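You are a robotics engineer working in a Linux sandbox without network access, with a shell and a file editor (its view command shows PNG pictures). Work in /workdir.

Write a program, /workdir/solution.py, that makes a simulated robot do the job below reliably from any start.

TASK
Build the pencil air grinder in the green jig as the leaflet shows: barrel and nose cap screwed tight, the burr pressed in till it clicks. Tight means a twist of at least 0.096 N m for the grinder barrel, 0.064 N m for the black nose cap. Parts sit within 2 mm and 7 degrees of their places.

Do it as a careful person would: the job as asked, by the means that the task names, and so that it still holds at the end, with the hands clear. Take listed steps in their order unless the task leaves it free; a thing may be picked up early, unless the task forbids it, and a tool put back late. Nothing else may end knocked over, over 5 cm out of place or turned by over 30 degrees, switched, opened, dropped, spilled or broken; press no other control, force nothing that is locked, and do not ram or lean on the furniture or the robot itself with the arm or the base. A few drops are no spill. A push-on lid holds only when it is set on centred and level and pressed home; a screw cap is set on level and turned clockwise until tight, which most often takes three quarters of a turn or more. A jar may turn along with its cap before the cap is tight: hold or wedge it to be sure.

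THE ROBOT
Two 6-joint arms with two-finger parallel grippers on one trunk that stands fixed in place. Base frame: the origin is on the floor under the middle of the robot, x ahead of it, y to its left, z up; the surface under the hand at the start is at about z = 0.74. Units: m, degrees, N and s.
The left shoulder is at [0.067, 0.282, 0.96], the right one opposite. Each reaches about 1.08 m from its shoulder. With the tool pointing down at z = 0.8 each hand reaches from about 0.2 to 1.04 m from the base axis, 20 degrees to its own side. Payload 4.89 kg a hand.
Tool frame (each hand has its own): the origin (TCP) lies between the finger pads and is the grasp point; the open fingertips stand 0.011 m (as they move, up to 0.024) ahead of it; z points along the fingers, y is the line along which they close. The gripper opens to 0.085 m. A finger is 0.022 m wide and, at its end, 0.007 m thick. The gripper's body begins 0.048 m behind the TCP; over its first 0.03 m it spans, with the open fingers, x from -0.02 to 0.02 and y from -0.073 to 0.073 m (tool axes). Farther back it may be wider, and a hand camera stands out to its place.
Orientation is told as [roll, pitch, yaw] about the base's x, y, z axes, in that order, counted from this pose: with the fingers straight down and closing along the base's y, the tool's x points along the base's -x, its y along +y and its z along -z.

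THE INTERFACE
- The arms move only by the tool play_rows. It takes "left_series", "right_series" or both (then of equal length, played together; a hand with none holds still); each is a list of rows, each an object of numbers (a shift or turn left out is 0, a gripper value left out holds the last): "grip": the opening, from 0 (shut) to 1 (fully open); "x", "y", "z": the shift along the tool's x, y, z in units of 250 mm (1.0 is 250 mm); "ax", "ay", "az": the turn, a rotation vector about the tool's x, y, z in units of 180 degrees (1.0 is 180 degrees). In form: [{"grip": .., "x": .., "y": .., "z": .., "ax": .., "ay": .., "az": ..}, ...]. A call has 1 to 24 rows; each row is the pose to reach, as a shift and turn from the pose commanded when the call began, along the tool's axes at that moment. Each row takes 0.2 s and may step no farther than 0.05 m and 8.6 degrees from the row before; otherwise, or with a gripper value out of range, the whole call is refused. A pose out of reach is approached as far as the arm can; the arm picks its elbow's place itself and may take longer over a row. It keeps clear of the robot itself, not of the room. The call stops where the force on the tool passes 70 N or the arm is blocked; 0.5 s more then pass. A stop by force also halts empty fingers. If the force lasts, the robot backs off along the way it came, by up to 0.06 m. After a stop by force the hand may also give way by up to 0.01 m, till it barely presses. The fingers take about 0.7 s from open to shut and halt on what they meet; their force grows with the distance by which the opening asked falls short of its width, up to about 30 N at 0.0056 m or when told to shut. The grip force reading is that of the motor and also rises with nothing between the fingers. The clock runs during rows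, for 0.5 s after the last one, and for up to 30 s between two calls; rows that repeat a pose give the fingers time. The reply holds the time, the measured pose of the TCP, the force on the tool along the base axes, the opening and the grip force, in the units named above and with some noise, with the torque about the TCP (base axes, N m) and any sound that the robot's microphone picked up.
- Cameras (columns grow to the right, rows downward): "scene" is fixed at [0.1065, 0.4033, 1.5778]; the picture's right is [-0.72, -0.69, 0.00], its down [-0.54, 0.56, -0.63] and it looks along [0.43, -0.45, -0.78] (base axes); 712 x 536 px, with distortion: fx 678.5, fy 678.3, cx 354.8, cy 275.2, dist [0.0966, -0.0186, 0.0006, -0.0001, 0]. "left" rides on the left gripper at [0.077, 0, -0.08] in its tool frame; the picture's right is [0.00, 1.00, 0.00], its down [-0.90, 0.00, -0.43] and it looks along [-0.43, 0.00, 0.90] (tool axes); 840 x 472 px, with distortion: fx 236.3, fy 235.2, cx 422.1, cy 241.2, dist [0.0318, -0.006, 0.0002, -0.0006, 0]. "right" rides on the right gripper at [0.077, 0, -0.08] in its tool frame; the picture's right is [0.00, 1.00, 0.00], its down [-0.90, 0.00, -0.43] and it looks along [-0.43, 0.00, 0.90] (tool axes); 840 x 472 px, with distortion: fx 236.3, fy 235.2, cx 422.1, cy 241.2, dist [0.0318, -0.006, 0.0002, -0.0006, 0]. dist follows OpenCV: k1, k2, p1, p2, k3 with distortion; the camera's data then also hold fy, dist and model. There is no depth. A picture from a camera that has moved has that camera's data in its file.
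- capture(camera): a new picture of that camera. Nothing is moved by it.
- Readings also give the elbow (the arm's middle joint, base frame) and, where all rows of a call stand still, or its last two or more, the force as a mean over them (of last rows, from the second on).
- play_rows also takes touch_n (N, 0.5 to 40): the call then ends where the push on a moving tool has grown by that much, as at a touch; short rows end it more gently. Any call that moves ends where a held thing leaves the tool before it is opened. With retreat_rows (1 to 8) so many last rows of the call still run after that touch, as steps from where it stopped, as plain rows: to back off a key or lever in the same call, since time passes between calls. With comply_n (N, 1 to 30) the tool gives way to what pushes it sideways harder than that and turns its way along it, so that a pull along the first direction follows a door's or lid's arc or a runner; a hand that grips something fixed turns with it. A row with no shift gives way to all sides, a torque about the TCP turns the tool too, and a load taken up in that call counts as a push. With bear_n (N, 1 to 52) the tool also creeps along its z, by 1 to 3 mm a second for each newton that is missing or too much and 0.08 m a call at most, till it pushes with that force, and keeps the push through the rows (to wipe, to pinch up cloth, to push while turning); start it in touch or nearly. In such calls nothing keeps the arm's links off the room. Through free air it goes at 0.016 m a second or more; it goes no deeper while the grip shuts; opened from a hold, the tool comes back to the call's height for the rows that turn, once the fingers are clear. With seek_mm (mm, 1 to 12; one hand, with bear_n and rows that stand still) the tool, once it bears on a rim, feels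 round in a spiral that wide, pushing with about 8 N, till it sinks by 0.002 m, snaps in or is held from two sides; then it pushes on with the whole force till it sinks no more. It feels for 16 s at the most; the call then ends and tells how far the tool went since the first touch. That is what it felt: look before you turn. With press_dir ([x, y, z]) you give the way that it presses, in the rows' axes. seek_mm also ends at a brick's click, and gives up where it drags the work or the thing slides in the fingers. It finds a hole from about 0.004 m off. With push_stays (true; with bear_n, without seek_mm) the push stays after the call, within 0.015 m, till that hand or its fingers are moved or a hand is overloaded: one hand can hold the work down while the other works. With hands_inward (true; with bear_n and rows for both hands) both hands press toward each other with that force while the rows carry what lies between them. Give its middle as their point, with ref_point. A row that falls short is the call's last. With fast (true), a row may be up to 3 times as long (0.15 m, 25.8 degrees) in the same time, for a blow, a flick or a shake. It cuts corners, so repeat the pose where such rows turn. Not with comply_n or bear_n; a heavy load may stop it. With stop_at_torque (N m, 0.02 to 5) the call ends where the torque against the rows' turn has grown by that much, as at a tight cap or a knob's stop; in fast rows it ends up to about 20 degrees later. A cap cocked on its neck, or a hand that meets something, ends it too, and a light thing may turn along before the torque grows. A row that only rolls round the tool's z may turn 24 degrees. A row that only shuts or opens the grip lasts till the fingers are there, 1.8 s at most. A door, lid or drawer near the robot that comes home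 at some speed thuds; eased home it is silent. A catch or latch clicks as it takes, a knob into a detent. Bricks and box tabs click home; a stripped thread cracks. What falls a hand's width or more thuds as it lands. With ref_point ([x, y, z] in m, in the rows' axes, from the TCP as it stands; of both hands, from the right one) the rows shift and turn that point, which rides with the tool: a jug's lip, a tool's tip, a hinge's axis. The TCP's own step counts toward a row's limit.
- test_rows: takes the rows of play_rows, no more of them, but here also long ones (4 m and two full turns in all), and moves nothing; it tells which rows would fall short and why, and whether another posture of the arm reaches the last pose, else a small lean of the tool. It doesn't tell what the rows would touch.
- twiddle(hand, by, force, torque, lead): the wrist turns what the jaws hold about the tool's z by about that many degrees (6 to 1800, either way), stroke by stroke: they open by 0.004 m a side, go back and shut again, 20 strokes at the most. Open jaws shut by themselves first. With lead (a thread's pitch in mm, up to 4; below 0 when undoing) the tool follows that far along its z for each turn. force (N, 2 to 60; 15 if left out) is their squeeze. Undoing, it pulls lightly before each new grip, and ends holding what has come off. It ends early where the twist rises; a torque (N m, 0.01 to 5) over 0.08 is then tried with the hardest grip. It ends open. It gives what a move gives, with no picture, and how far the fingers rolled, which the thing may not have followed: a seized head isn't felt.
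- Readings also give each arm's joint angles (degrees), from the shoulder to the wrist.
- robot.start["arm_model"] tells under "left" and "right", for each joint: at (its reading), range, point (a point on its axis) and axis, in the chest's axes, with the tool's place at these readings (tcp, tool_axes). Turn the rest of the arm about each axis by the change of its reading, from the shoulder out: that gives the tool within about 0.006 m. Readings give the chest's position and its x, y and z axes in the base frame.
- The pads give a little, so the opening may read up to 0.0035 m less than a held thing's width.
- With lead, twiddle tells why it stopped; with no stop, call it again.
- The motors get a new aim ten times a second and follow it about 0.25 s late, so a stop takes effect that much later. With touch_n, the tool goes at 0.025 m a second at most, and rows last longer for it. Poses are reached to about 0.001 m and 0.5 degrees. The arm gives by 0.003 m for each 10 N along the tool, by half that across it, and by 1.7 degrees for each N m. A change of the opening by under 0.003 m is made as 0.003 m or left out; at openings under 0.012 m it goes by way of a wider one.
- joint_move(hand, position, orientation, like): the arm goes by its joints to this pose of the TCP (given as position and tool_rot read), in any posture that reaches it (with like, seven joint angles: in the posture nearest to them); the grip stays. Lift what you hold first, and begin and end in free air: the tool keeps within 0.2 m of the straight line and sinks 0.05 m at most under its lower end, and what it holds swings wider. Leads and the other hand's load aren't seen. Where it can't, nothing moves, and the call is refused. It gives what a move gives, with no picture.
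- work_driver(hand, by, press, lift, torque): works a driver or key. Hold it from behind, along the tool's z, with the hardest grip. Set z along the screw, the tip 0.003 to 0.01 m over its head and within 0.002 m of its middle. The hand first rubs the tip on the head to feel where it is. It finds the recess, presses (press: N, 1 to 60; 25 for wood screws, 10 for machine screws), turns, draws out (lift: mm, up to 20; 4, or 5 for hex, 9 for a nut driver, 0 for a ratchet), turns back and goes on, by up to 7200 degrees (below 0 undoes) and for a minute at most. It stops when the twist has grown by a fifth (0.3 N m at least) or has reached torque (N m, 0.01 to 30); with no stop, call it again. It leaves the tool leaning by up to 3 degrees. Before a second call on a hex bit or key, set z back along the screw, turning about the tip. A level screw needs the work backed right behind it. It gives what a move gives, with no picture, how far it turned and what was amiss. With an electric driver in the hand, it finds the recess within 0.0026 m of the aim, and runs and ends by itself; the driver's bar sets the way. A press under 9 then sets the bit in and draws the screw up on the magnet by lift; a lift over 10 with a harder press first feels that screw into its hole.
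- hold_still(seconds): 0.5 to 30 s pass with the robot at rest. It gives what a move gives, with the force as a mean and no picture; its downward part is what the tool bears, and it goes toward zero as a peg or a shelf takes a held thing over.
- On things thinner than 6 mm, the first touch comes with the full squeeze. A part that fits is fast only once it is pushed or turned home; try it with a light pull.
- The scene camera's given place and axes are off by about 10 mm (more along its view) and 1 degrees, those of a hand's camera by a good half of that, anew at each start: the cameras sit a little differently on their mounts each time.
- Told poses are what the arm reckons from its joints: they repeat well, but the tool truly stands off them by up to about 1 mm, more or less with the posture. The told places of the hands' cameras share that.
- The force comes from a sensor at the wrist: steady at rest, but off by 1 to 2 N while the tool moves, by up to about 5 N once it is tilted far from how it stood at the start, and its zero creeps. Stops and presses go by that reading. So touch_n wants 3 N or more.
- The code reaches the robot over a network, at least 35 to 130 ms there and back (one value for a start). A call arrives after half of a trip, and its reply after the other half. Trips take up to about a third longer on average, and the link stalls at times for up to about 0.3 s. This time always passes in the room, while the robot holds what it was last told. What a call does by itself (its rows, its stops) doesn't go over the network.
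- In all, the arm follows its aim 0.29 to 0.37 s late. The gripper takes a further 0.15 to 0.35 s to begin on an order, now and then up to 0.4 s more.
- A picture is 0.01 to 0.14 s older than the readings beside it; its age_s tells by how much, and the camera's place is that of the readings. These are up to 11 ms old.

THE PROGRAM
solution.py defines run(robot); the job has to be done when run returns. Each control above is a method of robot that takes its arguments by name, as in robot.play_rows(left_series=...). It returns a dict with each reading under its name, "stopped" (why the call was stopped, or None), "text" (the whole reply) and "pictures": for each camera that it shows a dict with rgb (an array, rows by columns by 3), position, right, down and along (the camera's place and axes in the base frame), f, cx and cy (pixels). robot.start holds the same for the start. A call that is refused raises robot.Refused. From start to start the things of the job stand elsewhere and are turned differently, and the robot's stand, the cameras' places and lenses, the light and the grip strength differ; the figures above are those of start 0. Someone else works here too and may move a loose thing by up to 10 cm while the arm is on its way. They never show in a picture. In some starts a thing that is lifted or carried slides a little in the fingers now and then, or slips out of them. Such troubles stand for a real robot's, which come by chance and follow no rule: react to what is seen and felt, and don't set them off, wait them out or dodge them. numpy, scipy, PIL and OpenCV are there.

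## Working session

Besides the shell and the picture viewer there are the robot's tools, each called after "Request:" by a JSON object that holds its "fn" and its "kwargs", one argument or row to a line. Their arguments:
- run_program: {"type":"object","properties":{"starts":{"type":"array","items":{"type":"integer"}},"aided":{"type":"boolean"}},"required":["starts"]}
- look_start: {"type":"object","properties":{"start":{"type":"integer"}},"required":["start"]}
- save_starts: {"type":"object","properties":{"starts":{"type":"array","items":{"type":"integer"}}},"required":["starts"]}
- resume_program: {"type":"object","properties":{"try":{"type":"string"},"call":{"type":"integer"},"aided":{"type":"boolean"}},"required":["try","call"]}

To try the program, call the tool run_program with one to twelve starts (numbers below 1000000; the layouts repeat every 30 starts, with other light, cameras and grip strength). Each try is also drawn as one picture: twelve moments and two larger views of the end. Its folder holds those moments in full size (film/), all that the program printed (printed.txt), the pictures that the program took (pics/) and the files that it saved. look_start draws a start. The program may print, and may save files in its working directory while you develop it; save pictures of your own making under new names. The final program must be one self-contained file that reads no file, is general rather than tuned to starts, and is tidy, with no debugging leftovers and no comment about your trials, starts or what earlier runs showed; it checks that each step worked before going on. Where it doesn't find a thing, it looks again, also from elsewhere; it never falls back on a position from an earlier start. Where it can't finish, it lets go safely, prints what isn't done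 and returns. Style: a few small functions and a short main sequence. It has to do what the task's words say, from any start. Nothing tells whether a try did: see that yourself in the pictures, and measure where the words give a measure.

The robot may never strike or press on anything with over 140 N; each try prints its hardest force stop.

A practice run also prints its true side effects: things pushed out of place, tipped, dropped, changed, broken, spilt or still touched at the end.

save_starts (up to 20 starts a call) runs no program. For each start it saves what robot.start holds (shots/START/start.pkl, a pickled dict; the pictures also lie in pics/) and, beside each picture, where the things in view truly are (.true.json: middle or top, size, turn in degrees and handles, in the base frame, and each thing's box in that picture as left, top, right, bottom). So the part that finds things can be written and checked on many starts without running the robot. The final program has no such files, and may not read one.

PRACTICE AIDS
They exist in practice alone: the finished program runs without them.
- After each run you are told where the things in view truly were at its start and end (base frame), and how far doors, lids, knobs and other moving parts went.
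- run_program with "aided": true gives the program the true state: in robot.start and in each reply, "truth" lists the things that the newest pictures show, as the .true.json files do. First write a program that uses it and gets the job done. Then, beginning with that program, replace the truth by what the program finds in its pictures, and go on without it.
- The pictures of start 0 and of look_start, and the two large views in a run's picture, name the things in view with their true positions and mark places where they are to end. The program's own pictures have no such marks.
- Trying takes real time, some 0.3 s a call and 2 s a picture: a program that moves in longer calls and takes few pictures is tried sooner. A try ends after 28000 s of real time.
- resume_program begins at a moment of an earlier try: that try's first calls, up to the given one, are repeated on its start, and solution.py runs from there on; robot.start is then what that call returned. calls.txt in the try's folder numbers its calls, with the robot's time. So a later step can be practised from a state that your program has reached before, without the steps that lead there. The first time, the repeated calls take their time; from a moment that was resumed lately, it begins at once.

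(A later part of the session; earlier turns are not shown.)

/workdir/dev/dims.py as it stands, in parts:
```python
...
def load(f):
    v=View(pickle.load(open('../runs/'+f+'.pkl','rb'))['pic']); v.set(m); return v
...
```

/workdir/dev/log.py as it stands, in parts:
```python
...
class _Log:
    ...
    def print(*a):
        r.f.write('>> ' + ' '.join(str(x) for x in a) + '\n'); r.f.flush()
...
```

View /workdir/pics/a.png

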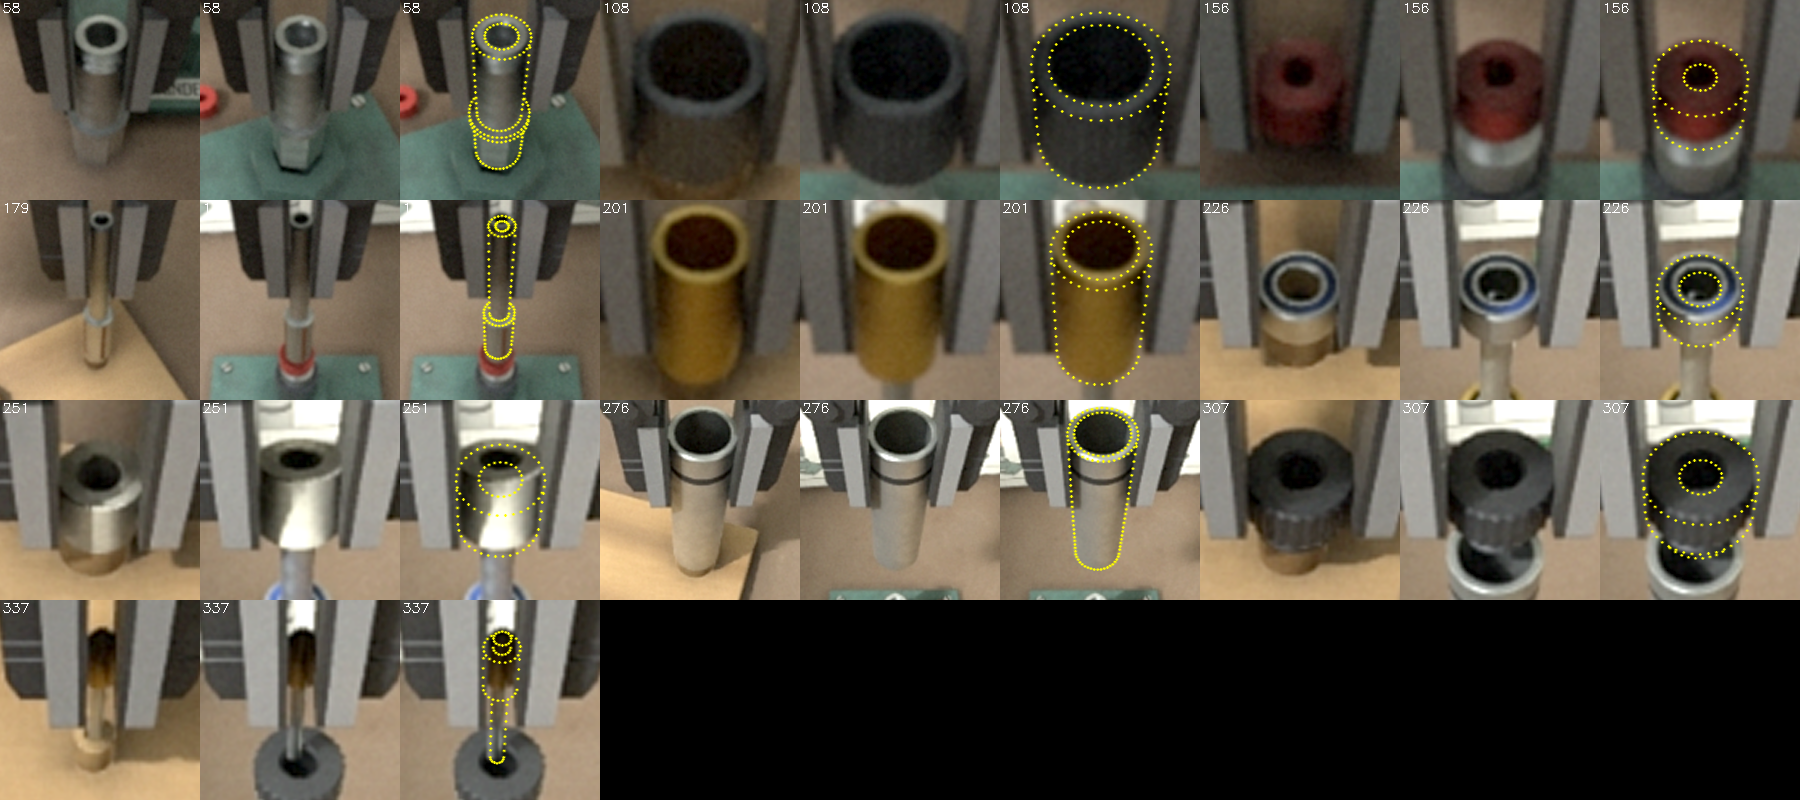

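```bash
cd /workdir && ls -R | head -80 && cat src/a_head.py src/b_geom.py src/c_parts.py
```

```text
.:
dev
pics
runs
shots
solution.py
src
start0
tab.py

./dev:
ba.py
base0.py
cal2.py
col.py
dims.py
e1.py
e2.py
e3.py
e4.py
e5.py
fitjig.py
fitjig2.py
log.py
off.py
vis0.py

./pics:
a.png
b.png
leaf0.png
leaf1.png
leaf2.png
leaf3.png
leaf4.png
leaf5.png
m.png
m0.png
m1.png
m2.png
m3.png
m4.png

./runs:
003_start6
004_start0
005_start0
006_start0
007_start0
008_start0
008_start1

./runs/003_start6:
pics

./runs/003_start6/pics:
000_left.json
000_left.png
000_right.json
000_right.png
000_scene.json
000_scene.png

./runs/004_start0:
calls.txt
film
film.png
jig.pkl
lb.pkl
leaf0.pkl
leaf1.pkl
leaf2.pkl
leaf3.pkl
leaf4.pkl
leaf5.pkl
pics
printed.txt
rb.pkl
solution.py

"""Builds the pencil air grinder in the green jig, part by part, as the leaflet shows.

Lengths are in mm and angles in degrees; poses are 4 x 4 matrices. A part's frame has its origin in
the middle of its foot and z up its axis. A hand's frame has its origin between the shut fingertips,
z up the fingers and y along the line of closing.
"""
from dataclasses import dataclass

import cv2
import numpy as np
from scipy import ndimage
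from scipy.spatial.transform import Rotation


# ---------------------------------------------------------------- geometry

inv, norm = np.linalg.inv, np.linalg.norm
UP = np.array([0.0, 0.0, 1.0])


def frame(place=(0, 0, 0), turn=(0, 0, 0)):
    pose = np.eye(4)
    pose[:3, :3] = Rotation.from_rotvec(np.array(turn, float), degrees=True).as_matrix()
    pose[:3, 3] = place
    return pose


def shift(x=0.0, y=0.0, z=0.0):
    return frame((x, y, z))


def yawed(angle):
    return frame(turn=(0, 0, angle))


def pitched(angle):
    return frame(turn=(0, angle, 0))


def apply(pose, points):
    return np.asarray(points) @ pose[:3, :3].T + pose[:3, 3]


def turn_of(pose):
    return Rotation.from_matrix(pose[:3, :3]).as_rotvec(degrees=True)


def yaw_of(pose):
    return np.degrees(np.arctan2(-pose[0, 1], pose[1, 1]))


def tilt_of(pose):
    return np.degrees(np.arccos(np.clip(pose[2, 2], -1, 1)))


def wrapped(angle, period=360):
    return (angle + period / 2) % period - period / 2


def at_height(pose, z):
    return shift(z=z - pose[2, 3]) @ pose


def between(start, goal, step):
    """Poses on the straight way from start to goal, at most `step` and 8 degrees apart."""
    way, turn = goal[:3, 3] - start[:3, 3], turn_of(inv(start) @ goal)
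    count = int(max(1, np.ceil(norm(way) / step), np.ceil(norm(turn) / 8)))
    return [frame(way * k) @ start @ frame(turn=turn * k) for k in np.linspace(0, 1, count + 1)[1:]]


def circle(radius, z, x=0.0, y=0.0):
    """Edge samples, each a point and its tangent, round a level circle."""
    angle = np.linspace(0, 2 * np.pi, int(12 + 3 * radius), endpoint=False)
    cos, sin = np.cos(angle), np.sin(angle)
    return np.c_[x + radius * cos, y + radius * sin, z + 0 * cos, -sin, cos, 0 * cos]


def line(start, end, spacing=2.0):
    way = np.subtract(end, start)
    count = max(2, int(norm(way) / spacing))
    along = np.linspace(0, 1, count + 2)[1:-1, None]
    return np.c_[start + along * way, np.tile(way / norm(way), (count, 1))]


def hexagon(half_width):
    angle = np.radians(np.arange(6) * 60)
    return np.c_[np.cos(angle), np.sin(angle)] * half_width / np.cos(np.pi / 6)


def rectangle(half_x, half_y, x=0.0):
    return np.array([(1, 1), (-1, 1), (-1, -1), (1, -1)]) * (half_x, half_y) + (x, 0)


def prism(corners, foot, top, eye, spacing=2.0):
    """The outline of an upright prism: the foot of each side that faces the eye, else its top."""
    edges = []
    for a, b in zip(corners, np.roll(corners, -1, 0)):
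        z = foot if np.dot(eye[:2] - a, (b[1] - a[1], a[0] - b[0])) > 0 else top
        edges.append(line((*a, z), (*b, z), spacing))
    return np.vstack(edges)


# ---------------------------------------------------------------- the things of the job

JIG_PLATE, JIG_TOP, SOCKET_FLOOR = 8, 30, 8    # heights over the table
BOARD_TOP = 12


@dataclass(eq=False)
class Part:
    name: str
    colour: str
    sections: list       # cylinders from the foot up: (lower end, upper end, radius)
    bores: tuple         # radius of the hole at the foot and at the top
    hold: float          # height of the fingertips over the foot while it is held
    entry: float         # height of the foot over the socket's floor as it meets the work
    seat: float          # and when it is home
    post: tuple = None   # its board and the place of its foot on that
    twist: float = 0.0   # N m to screw it tight with
    pose: np.ndarray = None

    @property
    def length(self):
        return self.sections[-1][1]

    @property
    def width(self):
        """Its diameter where it is held."""
        return 2 * max(radius for _, top, radius in self.sections if top > self.hold)

    def outline(self, eye):
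        """The edges that show from a place given in the part's frame."""
        chamfer = 0.6
        edges = [circle(bore, z) for bore, z, shows in
                 zip(self.bores, (chamfer, self.length - chamfer), (eye[2] < 0, eye[2] > self.length))
                 if bore and shows]
        sections = np.array(self.sections, float)
        sections[:, :2] = sections[:, :2].clip(chamfer, self.length - chamfer)
        bearing, distance = np.arctan2(eye[1], eye[0]), np.hypot(*eye[:2])
        for low, high, radius in sections:
            edges += [circle(radius, low), circle(radius, high)]
            if distance > radius and (high - low) * distance > 2 * norm(eye):
                for angle in bearing + np.arccos(radius / distance) * np.array([-1, 1]):
                    x, y = radius * np.cos(angle), radius * np.sin(angle)
                    edges.append(line((x, y, low), (x, y, high), 1.5 * norm(eye) / distance))
        edges = np.vstack(edges)
        return edges[~hidden(edges[:, :3], eye, sections)]


def hidden(points, eye, sections):
    """Which points a stack of cylinders hides from the eye."""
    ray = eye - points
    nearest = -(points[:, :2] * ray[:, :2]).sum(1) / ((ray[:, :2] ** 2).sum(1) + 1e-9)
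    covered = np.zeros(len(points), bool)
    for low, high, radius in sections:
        enter, leave = np.sort([(z - points[:, 2]) / (ray[:, 2] + 1e-9) for z in (low + 0.01, high - 0.01)], 0)
        closest = points[:, :2] + np.clip(nearest, np.maximum(enter, 0), leave)[:, None] * ray[:, :2]
        covered |= (leave > 0) & (norm(closest, axis=1) < radius - 0.01)
    return covered


def leaflet_parts():
    """The parts in the order of the leaflet."""
    return [
        Part("inlet stem", "grey", [(0, 25, 9.2), (25, 28, 10.5), (28, 64, 7.8)], (0, 4.5), 42, 22, 0),
        Part("first seal", "green", [(0, 4, 10.3)], (8.1, 8.1), 0.4, 64, 28, ("left", (-30, 55, 21))),
        Part("throttle sleeve", "black", [(0, 20, 10.8)], (8.1, 8.1), 4, 64, 32, ("left", (30, 0, 21))),
        Part("second seal", "green", [(0, 4, 10.3)], (8.1, 8.1), 0.4, 64, 52, ("left", (-30, -55, 21))),
        Part("red end plate", "red", [(0, 4, 4), (4, 14, 7.8)], (0, 2.7), 5, 64, 60),
        Part("rotor", "grey", [(0, 6, 2.3), (6, 33.5, 5.5), (33.5, 76, 3.5)], (0, 1.7), 52, 74, 68,
             ("left", (30, -55, 15))),
        Part("brass liner", "brass", [(0, 28, 7.8)], (5.8, 5.8), 10, 144, 74, ("left", (30, 55, 21))),
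        Part("bearing", "grey", [(0, 8, 7.8)], (3.8, 3.8), 1, 144, 102, ("right", (-30, 55, 21))),
        Part("silencer", "white", [(0, 14, 7.8)], (3.8, 3.8), 2, 144, 110, ("right", (30, 55, 21))),
        Part("barrel", "grey", [(0, 73, 10)], (8.1, 8.1), 48, 124, 58, ("right", (30, -55, 21)), 0.15),
        Part("nose cap", "black", [(0, 6, 7.8), (6, 16, 10.3)], (3.8, 3.8), 7, 144, 125,
             ("right", (-30, -55, 21)), 0.1),
        Part("burr", "brass", [(0, 26, 1.5), (26, 37, 3.2), (37, 40, 1.5)], (0, 0), 26, 144, 134,
             ("right", (-30, 0, 12))),
    ]


def jig_outline(eye):
    plate = prism(rectangle(38, 55.5), 0, JIG_PLATE, eye, 3)
    label = prism(rectangle(5.4, 27, -29.5), JIG_PLATE, JIG_PLATE, eye)
    edges = np.vstack([plate, label])
    edges = edges[~hidden(edges[:, :3], eye, [(JIG_PLATE, JIG_TOP, 22.5)])]
    return np.vstack([edges, prism(hexagon(8.9), JIG_TOP - 1, JIG_TOP - 1, eye, 1)])


def board_outline(eye):
    return prism(rectangle(55, 80), 0, BOARD_TOP, eye, 4)
```

```bash
cd /workdir && cat src/d_view.py src/e_hand.py dev/log.py dev/off.py
```

```text
# ---------------------------------------------------------------- pictures

CAMERA = shift(-77, 0, 104.4) @ pitched(154.5) @ yawed(90)    # in the hand's frame, as built


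class View:
    """A hand camera's picture, its colours taken relative to the table's."""

    def __init__(self, picture, hand_pose, mount):
        self.hand_pose, self.mount = hand_pose, mount
        self.focal = np.array([picture["f"], picture.get("fy", picture["f"])])
        self.centre = np.array([picture["cx"], picture["cy"]]) - 0.5
        self.lens = np.array(picture.get("dist", np.zeros(5)), float)
        rgb = cv2.GaussianBlur(np.asarray(picture["rgb"], np.float32), (0, 0), 0.6) + 4
        some = rgb[::4, ::4].reshape(-1, 3)
        some = some[some[:, 1] > 0.5 * np.median(some[:, 1])]
        redness = np.log(some[:, 0] / some[:, 1])
        brown = some[redness > np.percentile(redness, 75) - 0.08]
        self.rgb = rgb / (np.median(brown / brown[:, 1:2], 0) * np.median(brown[:, 1]))
        red, green, blue = np.moveaxis(self.rgb, 2, 0)
        self.channels = [self.rgb.mean(2), 2.5 * (red - green), 2 * (green - blue)]

    @property
    def pose(self):
        return self.hand_pose @ self.mount

    def eye(self, pose):
        return (inv(pose) @ self.pose)[:3, 3]

    def project(self, points):
        local = apply(inv(self.pose), points)
        x, y = np.moveaxis(local[..., :2] / np.maximum(local[..., 2:], 1e-3), -1, 0)
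        k1, k2, p1, p2, k3 = self.lens
        r2 = np.minimum(x * x + y * y, 5)
        gain = 1 + r2 * (k1 + r2 * (k2 + r2 * k3)) + 2 * np.clip(p1 * y + p2 * x, -0.1, 0.1)
        return np.stack([x * gain + p2 * r2, y * gain + p1 * r2], -1) * self.focal + self.centre

    @staticmethod
    def sample(image, pixels):
        return ndimage.map_coordinates(image, [pixels[..., 1], pixels[..., 0]], order=1, mode="nearest")

    def find_edges(self, pose, edges, reach):
        """For each edge sample, the best edge within `reach` pixels: its place, normal and weight."""
        pixels = self.project(apply(pose, edges[:, :3]))
        along = self.project(apply(pose, edges[:, :3] + 0.1 * edges[:, 3:])) - pixels
        along /= norm(along, axis=1, keepdims=True) + 1e-12
        normal = along[:, ::-1] * (-1, 1)
        offsets = np.arange(-reach - 1.5, reach + 1.6, 0.25)
        across = pixels[:, None] + normal[:, None] * offsets[:, None]
        profile = np.array([self.sample(c, across + 0.6 * along[:, None]) + self.sample(c, across - 0.6 * along[:, None])
                            for c in self.channels])
        slope = norm(ndimage.gaussian_filter1d(profile, 2, axis=2, order=1, mode="nearest"), axis=0)
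        slope *= 4 / (profile[0].mean(1, keepdims=True) + 0.4)
        before, here, after = slope[:, 4:-6], slope[:, 5:-5], slope[:, 6:-4]
        merit = here * (here >= before) * (here > after) * np.exp(-0.7 * (offsets[5:-5] / reach) ** 2)
        best = np.arange(len(edges)), merit.argmax(1)
        fine = (before[best] - after[best]) / (2 * (before[best] - 2 * here[best] + after[best]) - 1e-9)
        found = pixels + normal * (offsets[5:-5][best[1]] + 0.25 * fine.clip(-1, 1))[:, None]
        inside = ((pixels > 2) & (pixels < np.array(self.rgb.shape[1::-1]) - 3)).all(1)
        return found, normal, np.clip((merit[best] - 0.02) / 0.06, 0, 1) * inside


def fit(views, outline, place, spread, reaches=(4, 3, 2, 1.5, 1.5)):
    """Fits an outline to the views' edges. place(values, view) gives its pose; the values start at
    zero and are expected within `spread`. Returns them and the share of the outline that was met."""
    spread = np.array(spread, float)
    values = np.zeros(len(spread))
    for reach in reaches:
        matches = []
        for view in views:
            pose = place(values, view)
            edges = outline(view.eye(pose))
            matches.append((view, edges[:, :3], *view.find_edges(pose, edges, reach)))
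        strength = np.concatenate([match[4] for match in matches])

        def misses(trial):
            return np.concatenate([((view.project(apply(place(trial, view), points)) - found) * normal).sum(1)
                                   for view, points, found, normal, _ in matches])

        miss = misses(values)
        slopes = np.array([misses(values + 1e-3 * step) - miss for step in np.diag(spread)]).T / 1e-3
        scale = max(0.35, reach / 4)
        for _ in range(6):
            weighted = slopes.T * strength / (scale ** 2 + miss ** 2) / 4
            change = -np.linalg.solve(weighted @ slopes + np.eye(len(spread)), weighted @ miss + values / spread)
            values, miss = values + change * spread, miss + slopes @ change
    return values, float(np.mean(strength * (np.abs(miss) < 0.7)))


# ---------------------------------------------------------------- the hands

TOOL = shift(z=24) @ pitched(180)    # the robot's tool frame in the hand's frame


class Hand:
    def __init__(self, robot, name):
        self.robot, self.name, self.mount = robot, name, CAMERA
        self.read(robot.start)
        self.aim = self.pose

    def read(self, reply):
        self.reply = reply
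        turn = Rotation.from_euler("xyz", reply[self.name + "_tool_rot"], degrees=True).as_rotvec(degrees=True)
        self.pose = frame(1000 * np.array(reply[self.name + "_position"]), turn) @ shift(z=-TOOL[2, 3])
        self.width = 1000 * reply[self.name + "_grip_width"]
        self.force = np.array(reply[self.name + "_ft_force"])

    def row(self, pose, opening=None):
        step = inv(self.aim @ TOOL) @ pose @ TOOL
        row = dict(zip(("x", "y", "z", "ax", "ay", "az"), np.r_[step[:3, 3] / 250, turn_of(step) / 180].tolist()))
        return row if opening is None else {**row, "grip": float(np.clip(opening / 85, 0, 1))}

    def play(self, poses, opening=None, **options):
        """Goes through the poses; False if the robot stopped on the way."""
        for first in range(0, len(poses), 24):
            chunk = poses[first:first + 24]
            rows = [self.row(pose, opening) for pose in chunk]
            self.read(self.robot.play_rows(**{self.name + "_series": rows}, **options))
            self.aim = self.pose if self.reply["stopped"] or "bear_n" in options else chunk[-1]
            if self.reply["stopped"]:
                return False
        return True

    def move(self, *goals, step=45, opening=None, **options):
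        poses = [self.aim]
        for goal in goals:
            poses += between(poses[-1], goal, step)
        return self.play(poses[1:] + poses[-1:], opening, **options)

    def settle(self, goal):
        """Corrects the aim until the readings agree with the goal."""
        for _ in range(3):
            error = inv(goal) @ self.pose
            if norm(error[:3, 3] * (1, 1, 0.4)) < 0.35 and norm(turn_of(error)) < 0.35:
                break
            self.aim = self.pose
            self.move(goal)
        self.aim = goal

    def grip(self, opening):
        self.play([self.aim], opening)

    def look(self):
        picture = self.robot.capture(camera=self.name)["pictures"][self.name]
        axes = Rotation.from_matrix(np.array([picture[key] for key in ("right", "down", "along")]).T)
        pose = frame(turn=axes.as_rotvec(degrees=True)) @ inv(CAMERA)
        pose[:3, 3] = self.pose[:3, 3]
        return View(picture, pose, self.mount)


# ---- development wrapper
import pickle as _pk, time as _tm, traceback as _tb
np.set_printoptions(precision=2, suppress=True, linewidth=170)
class _Log:
    def __init__(s, robot):
        s._r, s.start, s.Refused, s.log = robot, robot.start, robot.Refused, [('start', {}, robot.start)]
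        s.f = open('trace.txt', 'w'); s.truth = robot.start.get('truth'); s.n = 0
    def __getattr__(s, name):
        def call(**kw):
            try: r = getattr(s._r, name)(**kw)
            except s.Refused as e:
                s.f.write(f'REFUSED {name} {e}\n'); s.log.append((name, kw, None)); raise
            s.log.append((name, kw, r)); s.n += 1
            if r.get('truth'): s.truth = r['truth']
            h = kw.get('hand') or ('left' if 'left_series' in kw else 'right' if 'right_series' in kw else getattr(s, 'h', 'right') if name == 'hold_still' and 'h' in s.__dict__ else None)
            o = {k: (len(v) if k.endswith('series') else v) for k, v in kw.items()}
            t = ''
            if h and h + '_position' in r:
                s.h = h
                t = f"t{r['time']} {h[0]} {(1000*np.array(r[h+'_position'])).round(1).tolist()} {r[h+'_tool_rot']} F{r[h+'_ft_force']} T{r[h+'_wrist_torque']} w{1000*r[h+'_grip_width']:.1f} g{r[h+'_grasp_force']}"
            ex = [l.replace("the force on the tool changed by as much as was asked; the commanded pose now lies on the row's line, as far along as the tool got", 'touch') for l in r['text'].split('\n') if not l.startswith(('left_', 'right_', 'chest', 'time', 'left joints', 'right joints', 'taken'))]
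            s.f.write(f"#{s.n} {'' if name=='play_rows' else name} {' '.join(f'{k[:6]}={v}' for k,v in o.items())} {t} {' | '.join(ex)}\n"); s.f.flush()
            return r
        return call
_run = run
def run(robot):
    global print, LOG
    LOG = r = _Log(robot); t0 = _tm.time()
    import builtins
    def print(*a):
        r.f.write('>> ' + ' '.join(str(x) for x in a) + '\n'); r.f.flush()
    try: _run(r)
    except Exception: print(_tb.format_exc()); builtins.print(_tb.format_exc()[-600:])
    _pk.dump(r.log, open('log.pkl', 'wb')); builtins.print('real', round(_tm.time() - t0), 'cpu', round(_tm.process_time()))
import glob,pickle,sys,os
exec(''.join(open(f).read() for f in sorted(glob.glob('/workdir/src/*.py'))))
np.set_printoptions(precision=2,suppress=True,linewidth=170)
class Fake:
    def __init__(s,start): s.start=start
    def capture(s,camera): return s.r
def views_of(run,mounts={}):
    log=pickle.load(open(glob.glob(f'/workdir/runs/{run}*')[0]+'/log.pkl','rb'))
    f=Fake(log[0][2]); H={n:Hand(f,n) for n in('left','right')}; out={}; i=0
    for n,kw,r in log[1:]:
        if r is None: continue
        i+=1
        if 'left_position' in r:
            for h in H.values(): h.read(r)
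        if n=='capture' and kw['camera'] in H:
            f.r=r; h=H[kw['camera']]; h.mount=mounts.get(h.name,CAMERA); v=h.look(); v.raw=r['pictures'][h.name]['rgb']; v.truth=r.get('truth'); v.name=h.name; v.width=h.width; v.pic=r['pictures'][h.name]; v.other=H['left' if h.name=='right' else 'right'].pose; v.gf=h.reply[h.name+'_grasp_force']; out[i]=v
    return out
def draw(v,items,c,half,size=300,label=None):
    u=v.project(np.array(c,float)) if len(c)==3 else np.array(c,float); f=size/2/half; x0,y0=u-half
    im=cv2.warpAffine(v.raw[...,::-1].copy(),np.array([[f,0,-x0*f],[0,f,-y0*f]]),(size,size),flags=cv2.INTER_CUBIC); im=(255*(im/255.)**.75).astype(np.uint8)
    for k,(outline,pose) in enumerate(items):
        for q in v.project(apply(pose,outline(v.eye(pose))[:,:3])): cv2.circle(im,(int((q[0]-x0)*f*4),int((q[1]-y0)*f*4)),3,[(0,255,255),(255,0,255),(255,255,0)][k%3],-1,cv2.LINE_AA,2)
    im=im[::-1,::-1].copy()
    if label is not None: cv2.putText(im,str(label),(2,12),0,.45,(255,255,255),1)
    return im
def sheet(ims,n,name='a'):
    ims=list(ims)+[ims[0]*0]*(-len(ims)%n)
    cv2.imwrite(f'/workdir/pics/{name}.png',np.vstack([np.hstack(ims[i:i+n]) for i in range(0,len(ims),n)]))
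M0={'right':CAMERA@frame([3.9,-1.26,-2.9],[.36,.76,.29]),'left':CAMERA@frame([1.48,-.64,6.7],[-.225,.52,-.36])}
M1={'right':M0['right']@frame([.55,.1,.2],[.04,-.1,.03]),'left':M0['left']@frame([.9,.2,1.55],[.28,-.25,.2])}
```

```bash
cd /workdir && cat dev/e4.py; nproc; free -g
```

```text
def calibrate(hand, jig):
    views = []
    for yaw, x, z in [(0, 77, 150), (80, 77, 105), (80, 0, 80), (0, 0, 80), (-80, 0, 80), (-80, 77, 105)]:
        hand.move(frame(jig[:3, 3]) @ yawed(yaw) @ shift(x, 0, z), opening=85); hand.move(hand.aim)
        views.append(hand.look())
    def place(v, view):
        view.mount = CAMERA @ frame(v[:3], v[3:6])
        return jig @ frame((v[6], v[7], 0), (0, 0, v[8]))
    v, q = fit(views, jig_outline, place, [6] * 3 + [0.7] * 3 + [8, 8, 5], (14, 12, 9, 6, 4, 3, 2, 1.5, 1.5))
    jig = place(v, views[0]); hand.mount = views[0].mount
    print('calib', v, q, jig[:3, 3])
    hand.move(jig @ shift(z=100), opening=20)
    hand.move(jig @ shift(z=JIG_TOP + 4)); hand.move(jig @ shift(z=JIG_TOP - 3), step=0.6, touch_n=3)
    dz = hand.pose[2, 3] - JIG_TOP - jig[2, 3]; print('dz', dz)
    hand.mount = shift(z=dz) @ hand.mount; hand.jig = shift(z=dz) @ jig
    hand.move(jig @ shift(z=200), opening=85)

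def truth(name, near=None):
    c = [t for t in LOG.truth if name.split()[-1] in t['name']]
    if name.endswith('seal'): c = [t for t in c if t['name'] == 'green seal']
    if near is not None: c.sort(key=lambda t: norm(np.array(t['centre']) * 1000 - near))
    return c[0] if c else None

def step(hand, part):
    cands = [t for t in LOG.log[0][2]['truth'] if t['name'].endswith(part.name.split()[-1])]
    START = {'stem': [544, 66, 740], 'first': [452, 257, 761], 'sleeve': [532, 241, 761], 'second': [510, 163, 761], 'plate': [653, 56, 740], 'rotor': [561, 194, 755], 'liner': [503, 288, 761], 'bearing': [451, -27, 761], 'silencer': [508, -46, 761], 'barrel': [475, -150, 761], 'cap': [417, -132, 761], 'burr': [435, -79, 752]}
    guess = frame([v for k, v in START.items() if k in part.name][0])
    safe = 748 + max(part.entry, 100) + 25
    top = guess[2, 3] + part.length
    above = at_height(guess @ shift(77), max(845, top + 25))
    hand.move(at_height(hand.aim, safe), at_height(above, safe), above, opening=part.width + 16); hand.move(hand.aim)
    views = [hand.look()]
    v, q = fit(views, part.outline, lambda v, _: guess @ shift(*v), [3, 3]); pose = guess @ shift(*v); print(part.name, 'top', v, q)
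    hand.move(at_height(pose, above[2, 3]), at_height(pose, top + 12)); hand.settle(hand.aim)
    views.append(hand.look())
    v, q = fit(views, part.outline, lambda v, _: pose @ shift(*v), [1, 1, 1]); print('both', v, q, truth(part.name, pose[:3, 3]))
    pose = pose @ shift(*v)
    hand.move(pose @ shift(z=part.hold), step=4, touch_n=5); hand.settle(pose @ shift(z=part.hold))
    hand.grip(0)
    held = inv(hand.pose) @ pose; print('held', held[:3, 3], hand.width); held = shift(held[0, 3], 0, held[2, 3])
    hand.look()
    floor = hand.jig @ shift(z=SOCKET_FLOOR) @ yawed(-21 if 'stem' in part.name else 0)
    goal = lambda z: floor @ shift(z=z) @ inv(held)
    hand.move(hand.aim @ shift(z=12), step=5)
    hand.move(at_height(hand.aim, safe + part.hold), at_height(goal(0), safe + part.hold), goal(part.entry + 5 + 20 * (part.name == 'barrel'))); hand.settle(hand.aim)
    hand.look(); print('carried', truth(part.name, hand.pose[:3, 3]), (hand.pose @ held @ shift(z=part.length / 2))[:3, 3])
    height = lambda: (inv(floor) @ hand.pose @ held)[2, 3]
    ok = hand.move(goal(part.entry - 2.5), step=1, touch_n=4); print('entry', ok, height())
    if ok and part.entry - part.seat > 10: ok = hand.move(goal(part.seat + (8 if part.twist else 3)), step=3, touch_n=4); print('mid', ok, height())
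    if ok: ok = hand.move(goal(part.seat - 4), step=1, touch_n=4); print('seat', ok, height())
    if part.twist:
        hand.play([hand.aim] * 5, bear_n=5); print('bear', height())
        for _ in range(2):
            hand.read(hand.robot.twiddle(hand=hand.name, by=1500, force=20, torque=part.twist, lead=1.5)); hand.aim = hand.pose
            print('twiddle', height()); hand.look(); print(truth(part.name))
    elif height() > part.seat + 1.5 or part.name == 'burr':
        hand.play([hand.aim] * 5, bear_n=20 if part.name == 'burr' else 8, seek_mm=2); print('seek', height())
    hand.grip(part.width + 10)
    hand.move(at_height(hand.aim, safe)); hand.look(); print('placed', truth(part.name, hand.pose[:3, 3]))

def run(robot):
    L, R = Hand(robot, 'left'), Hand(robot, 'right')
    jig = frame((598, 24, 740))
    calibrate(R, jig); R.move(frame((450, -350, 1000)))
    calibrate(L, jig)
    parts = leaflet_parts()
    for p in parts[:7]: step(L, p)
    L.move(frame((450, 400, 1000)))
    for p in parts[7:]: step(R, p)
2
               total        used        free      shared  buff/cache   available
Mem:               3           0           3           0           0           3
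Swap:              0           0           0
```

View /workdir/start0/pics/000_scene.png

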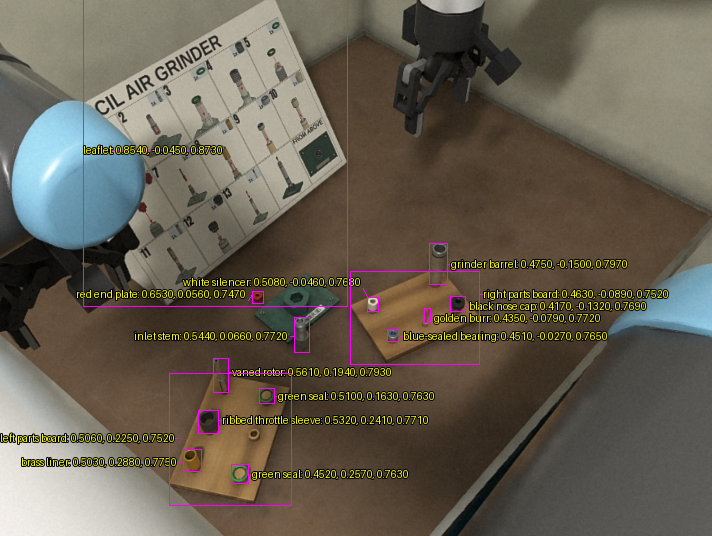

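```bash
cd /workdir && ls shots/0 shots/0/pics; python -c "
import json
for t in json.load(open('shots/0/pics/000_scene.true.json')): print(t)
" | head -40; cat tab.py
```

```text
shots/0:
pics
start.pkl

shots/0/pics:
000_left.json
000_left.png
000_left.true.json
000_right.json
000_right.png
000_right.true.json
000_scene.json
000_scene.png
000_scene.true.json
time_s
things
import json,pickle,numpy as np
for s in range(30):
    th={}
    for c in ['scene','right','left']:
        for t in json.load(open(f'shots/{s}/pics/000_{c}.true.json'))['things']:
            th[(t['name'],tuple(t['centre']))]=t
    o=f'{s:2d} '
    for n,a in [('inlet stem','stem'),('red end plate','red'),('left parts board','L'),('right parts board','R'),('leaflet','leaf')]:
        for t in th.values():
            if t['name']==n: o+=f" {a} {t['centre'][0]:.2f},{t['centre'][1]:.2f} y{t['yaw']:.0f}"+(f" t{t['tilt']}" if t['tilt'] else '')+' |'
    o+=' '.join(t['name']+str(t['tilt']) for t in th.values() if t['tilt'] and t['name'] not in('inlet stem','red end plate'))
    print(o,len(th))
```

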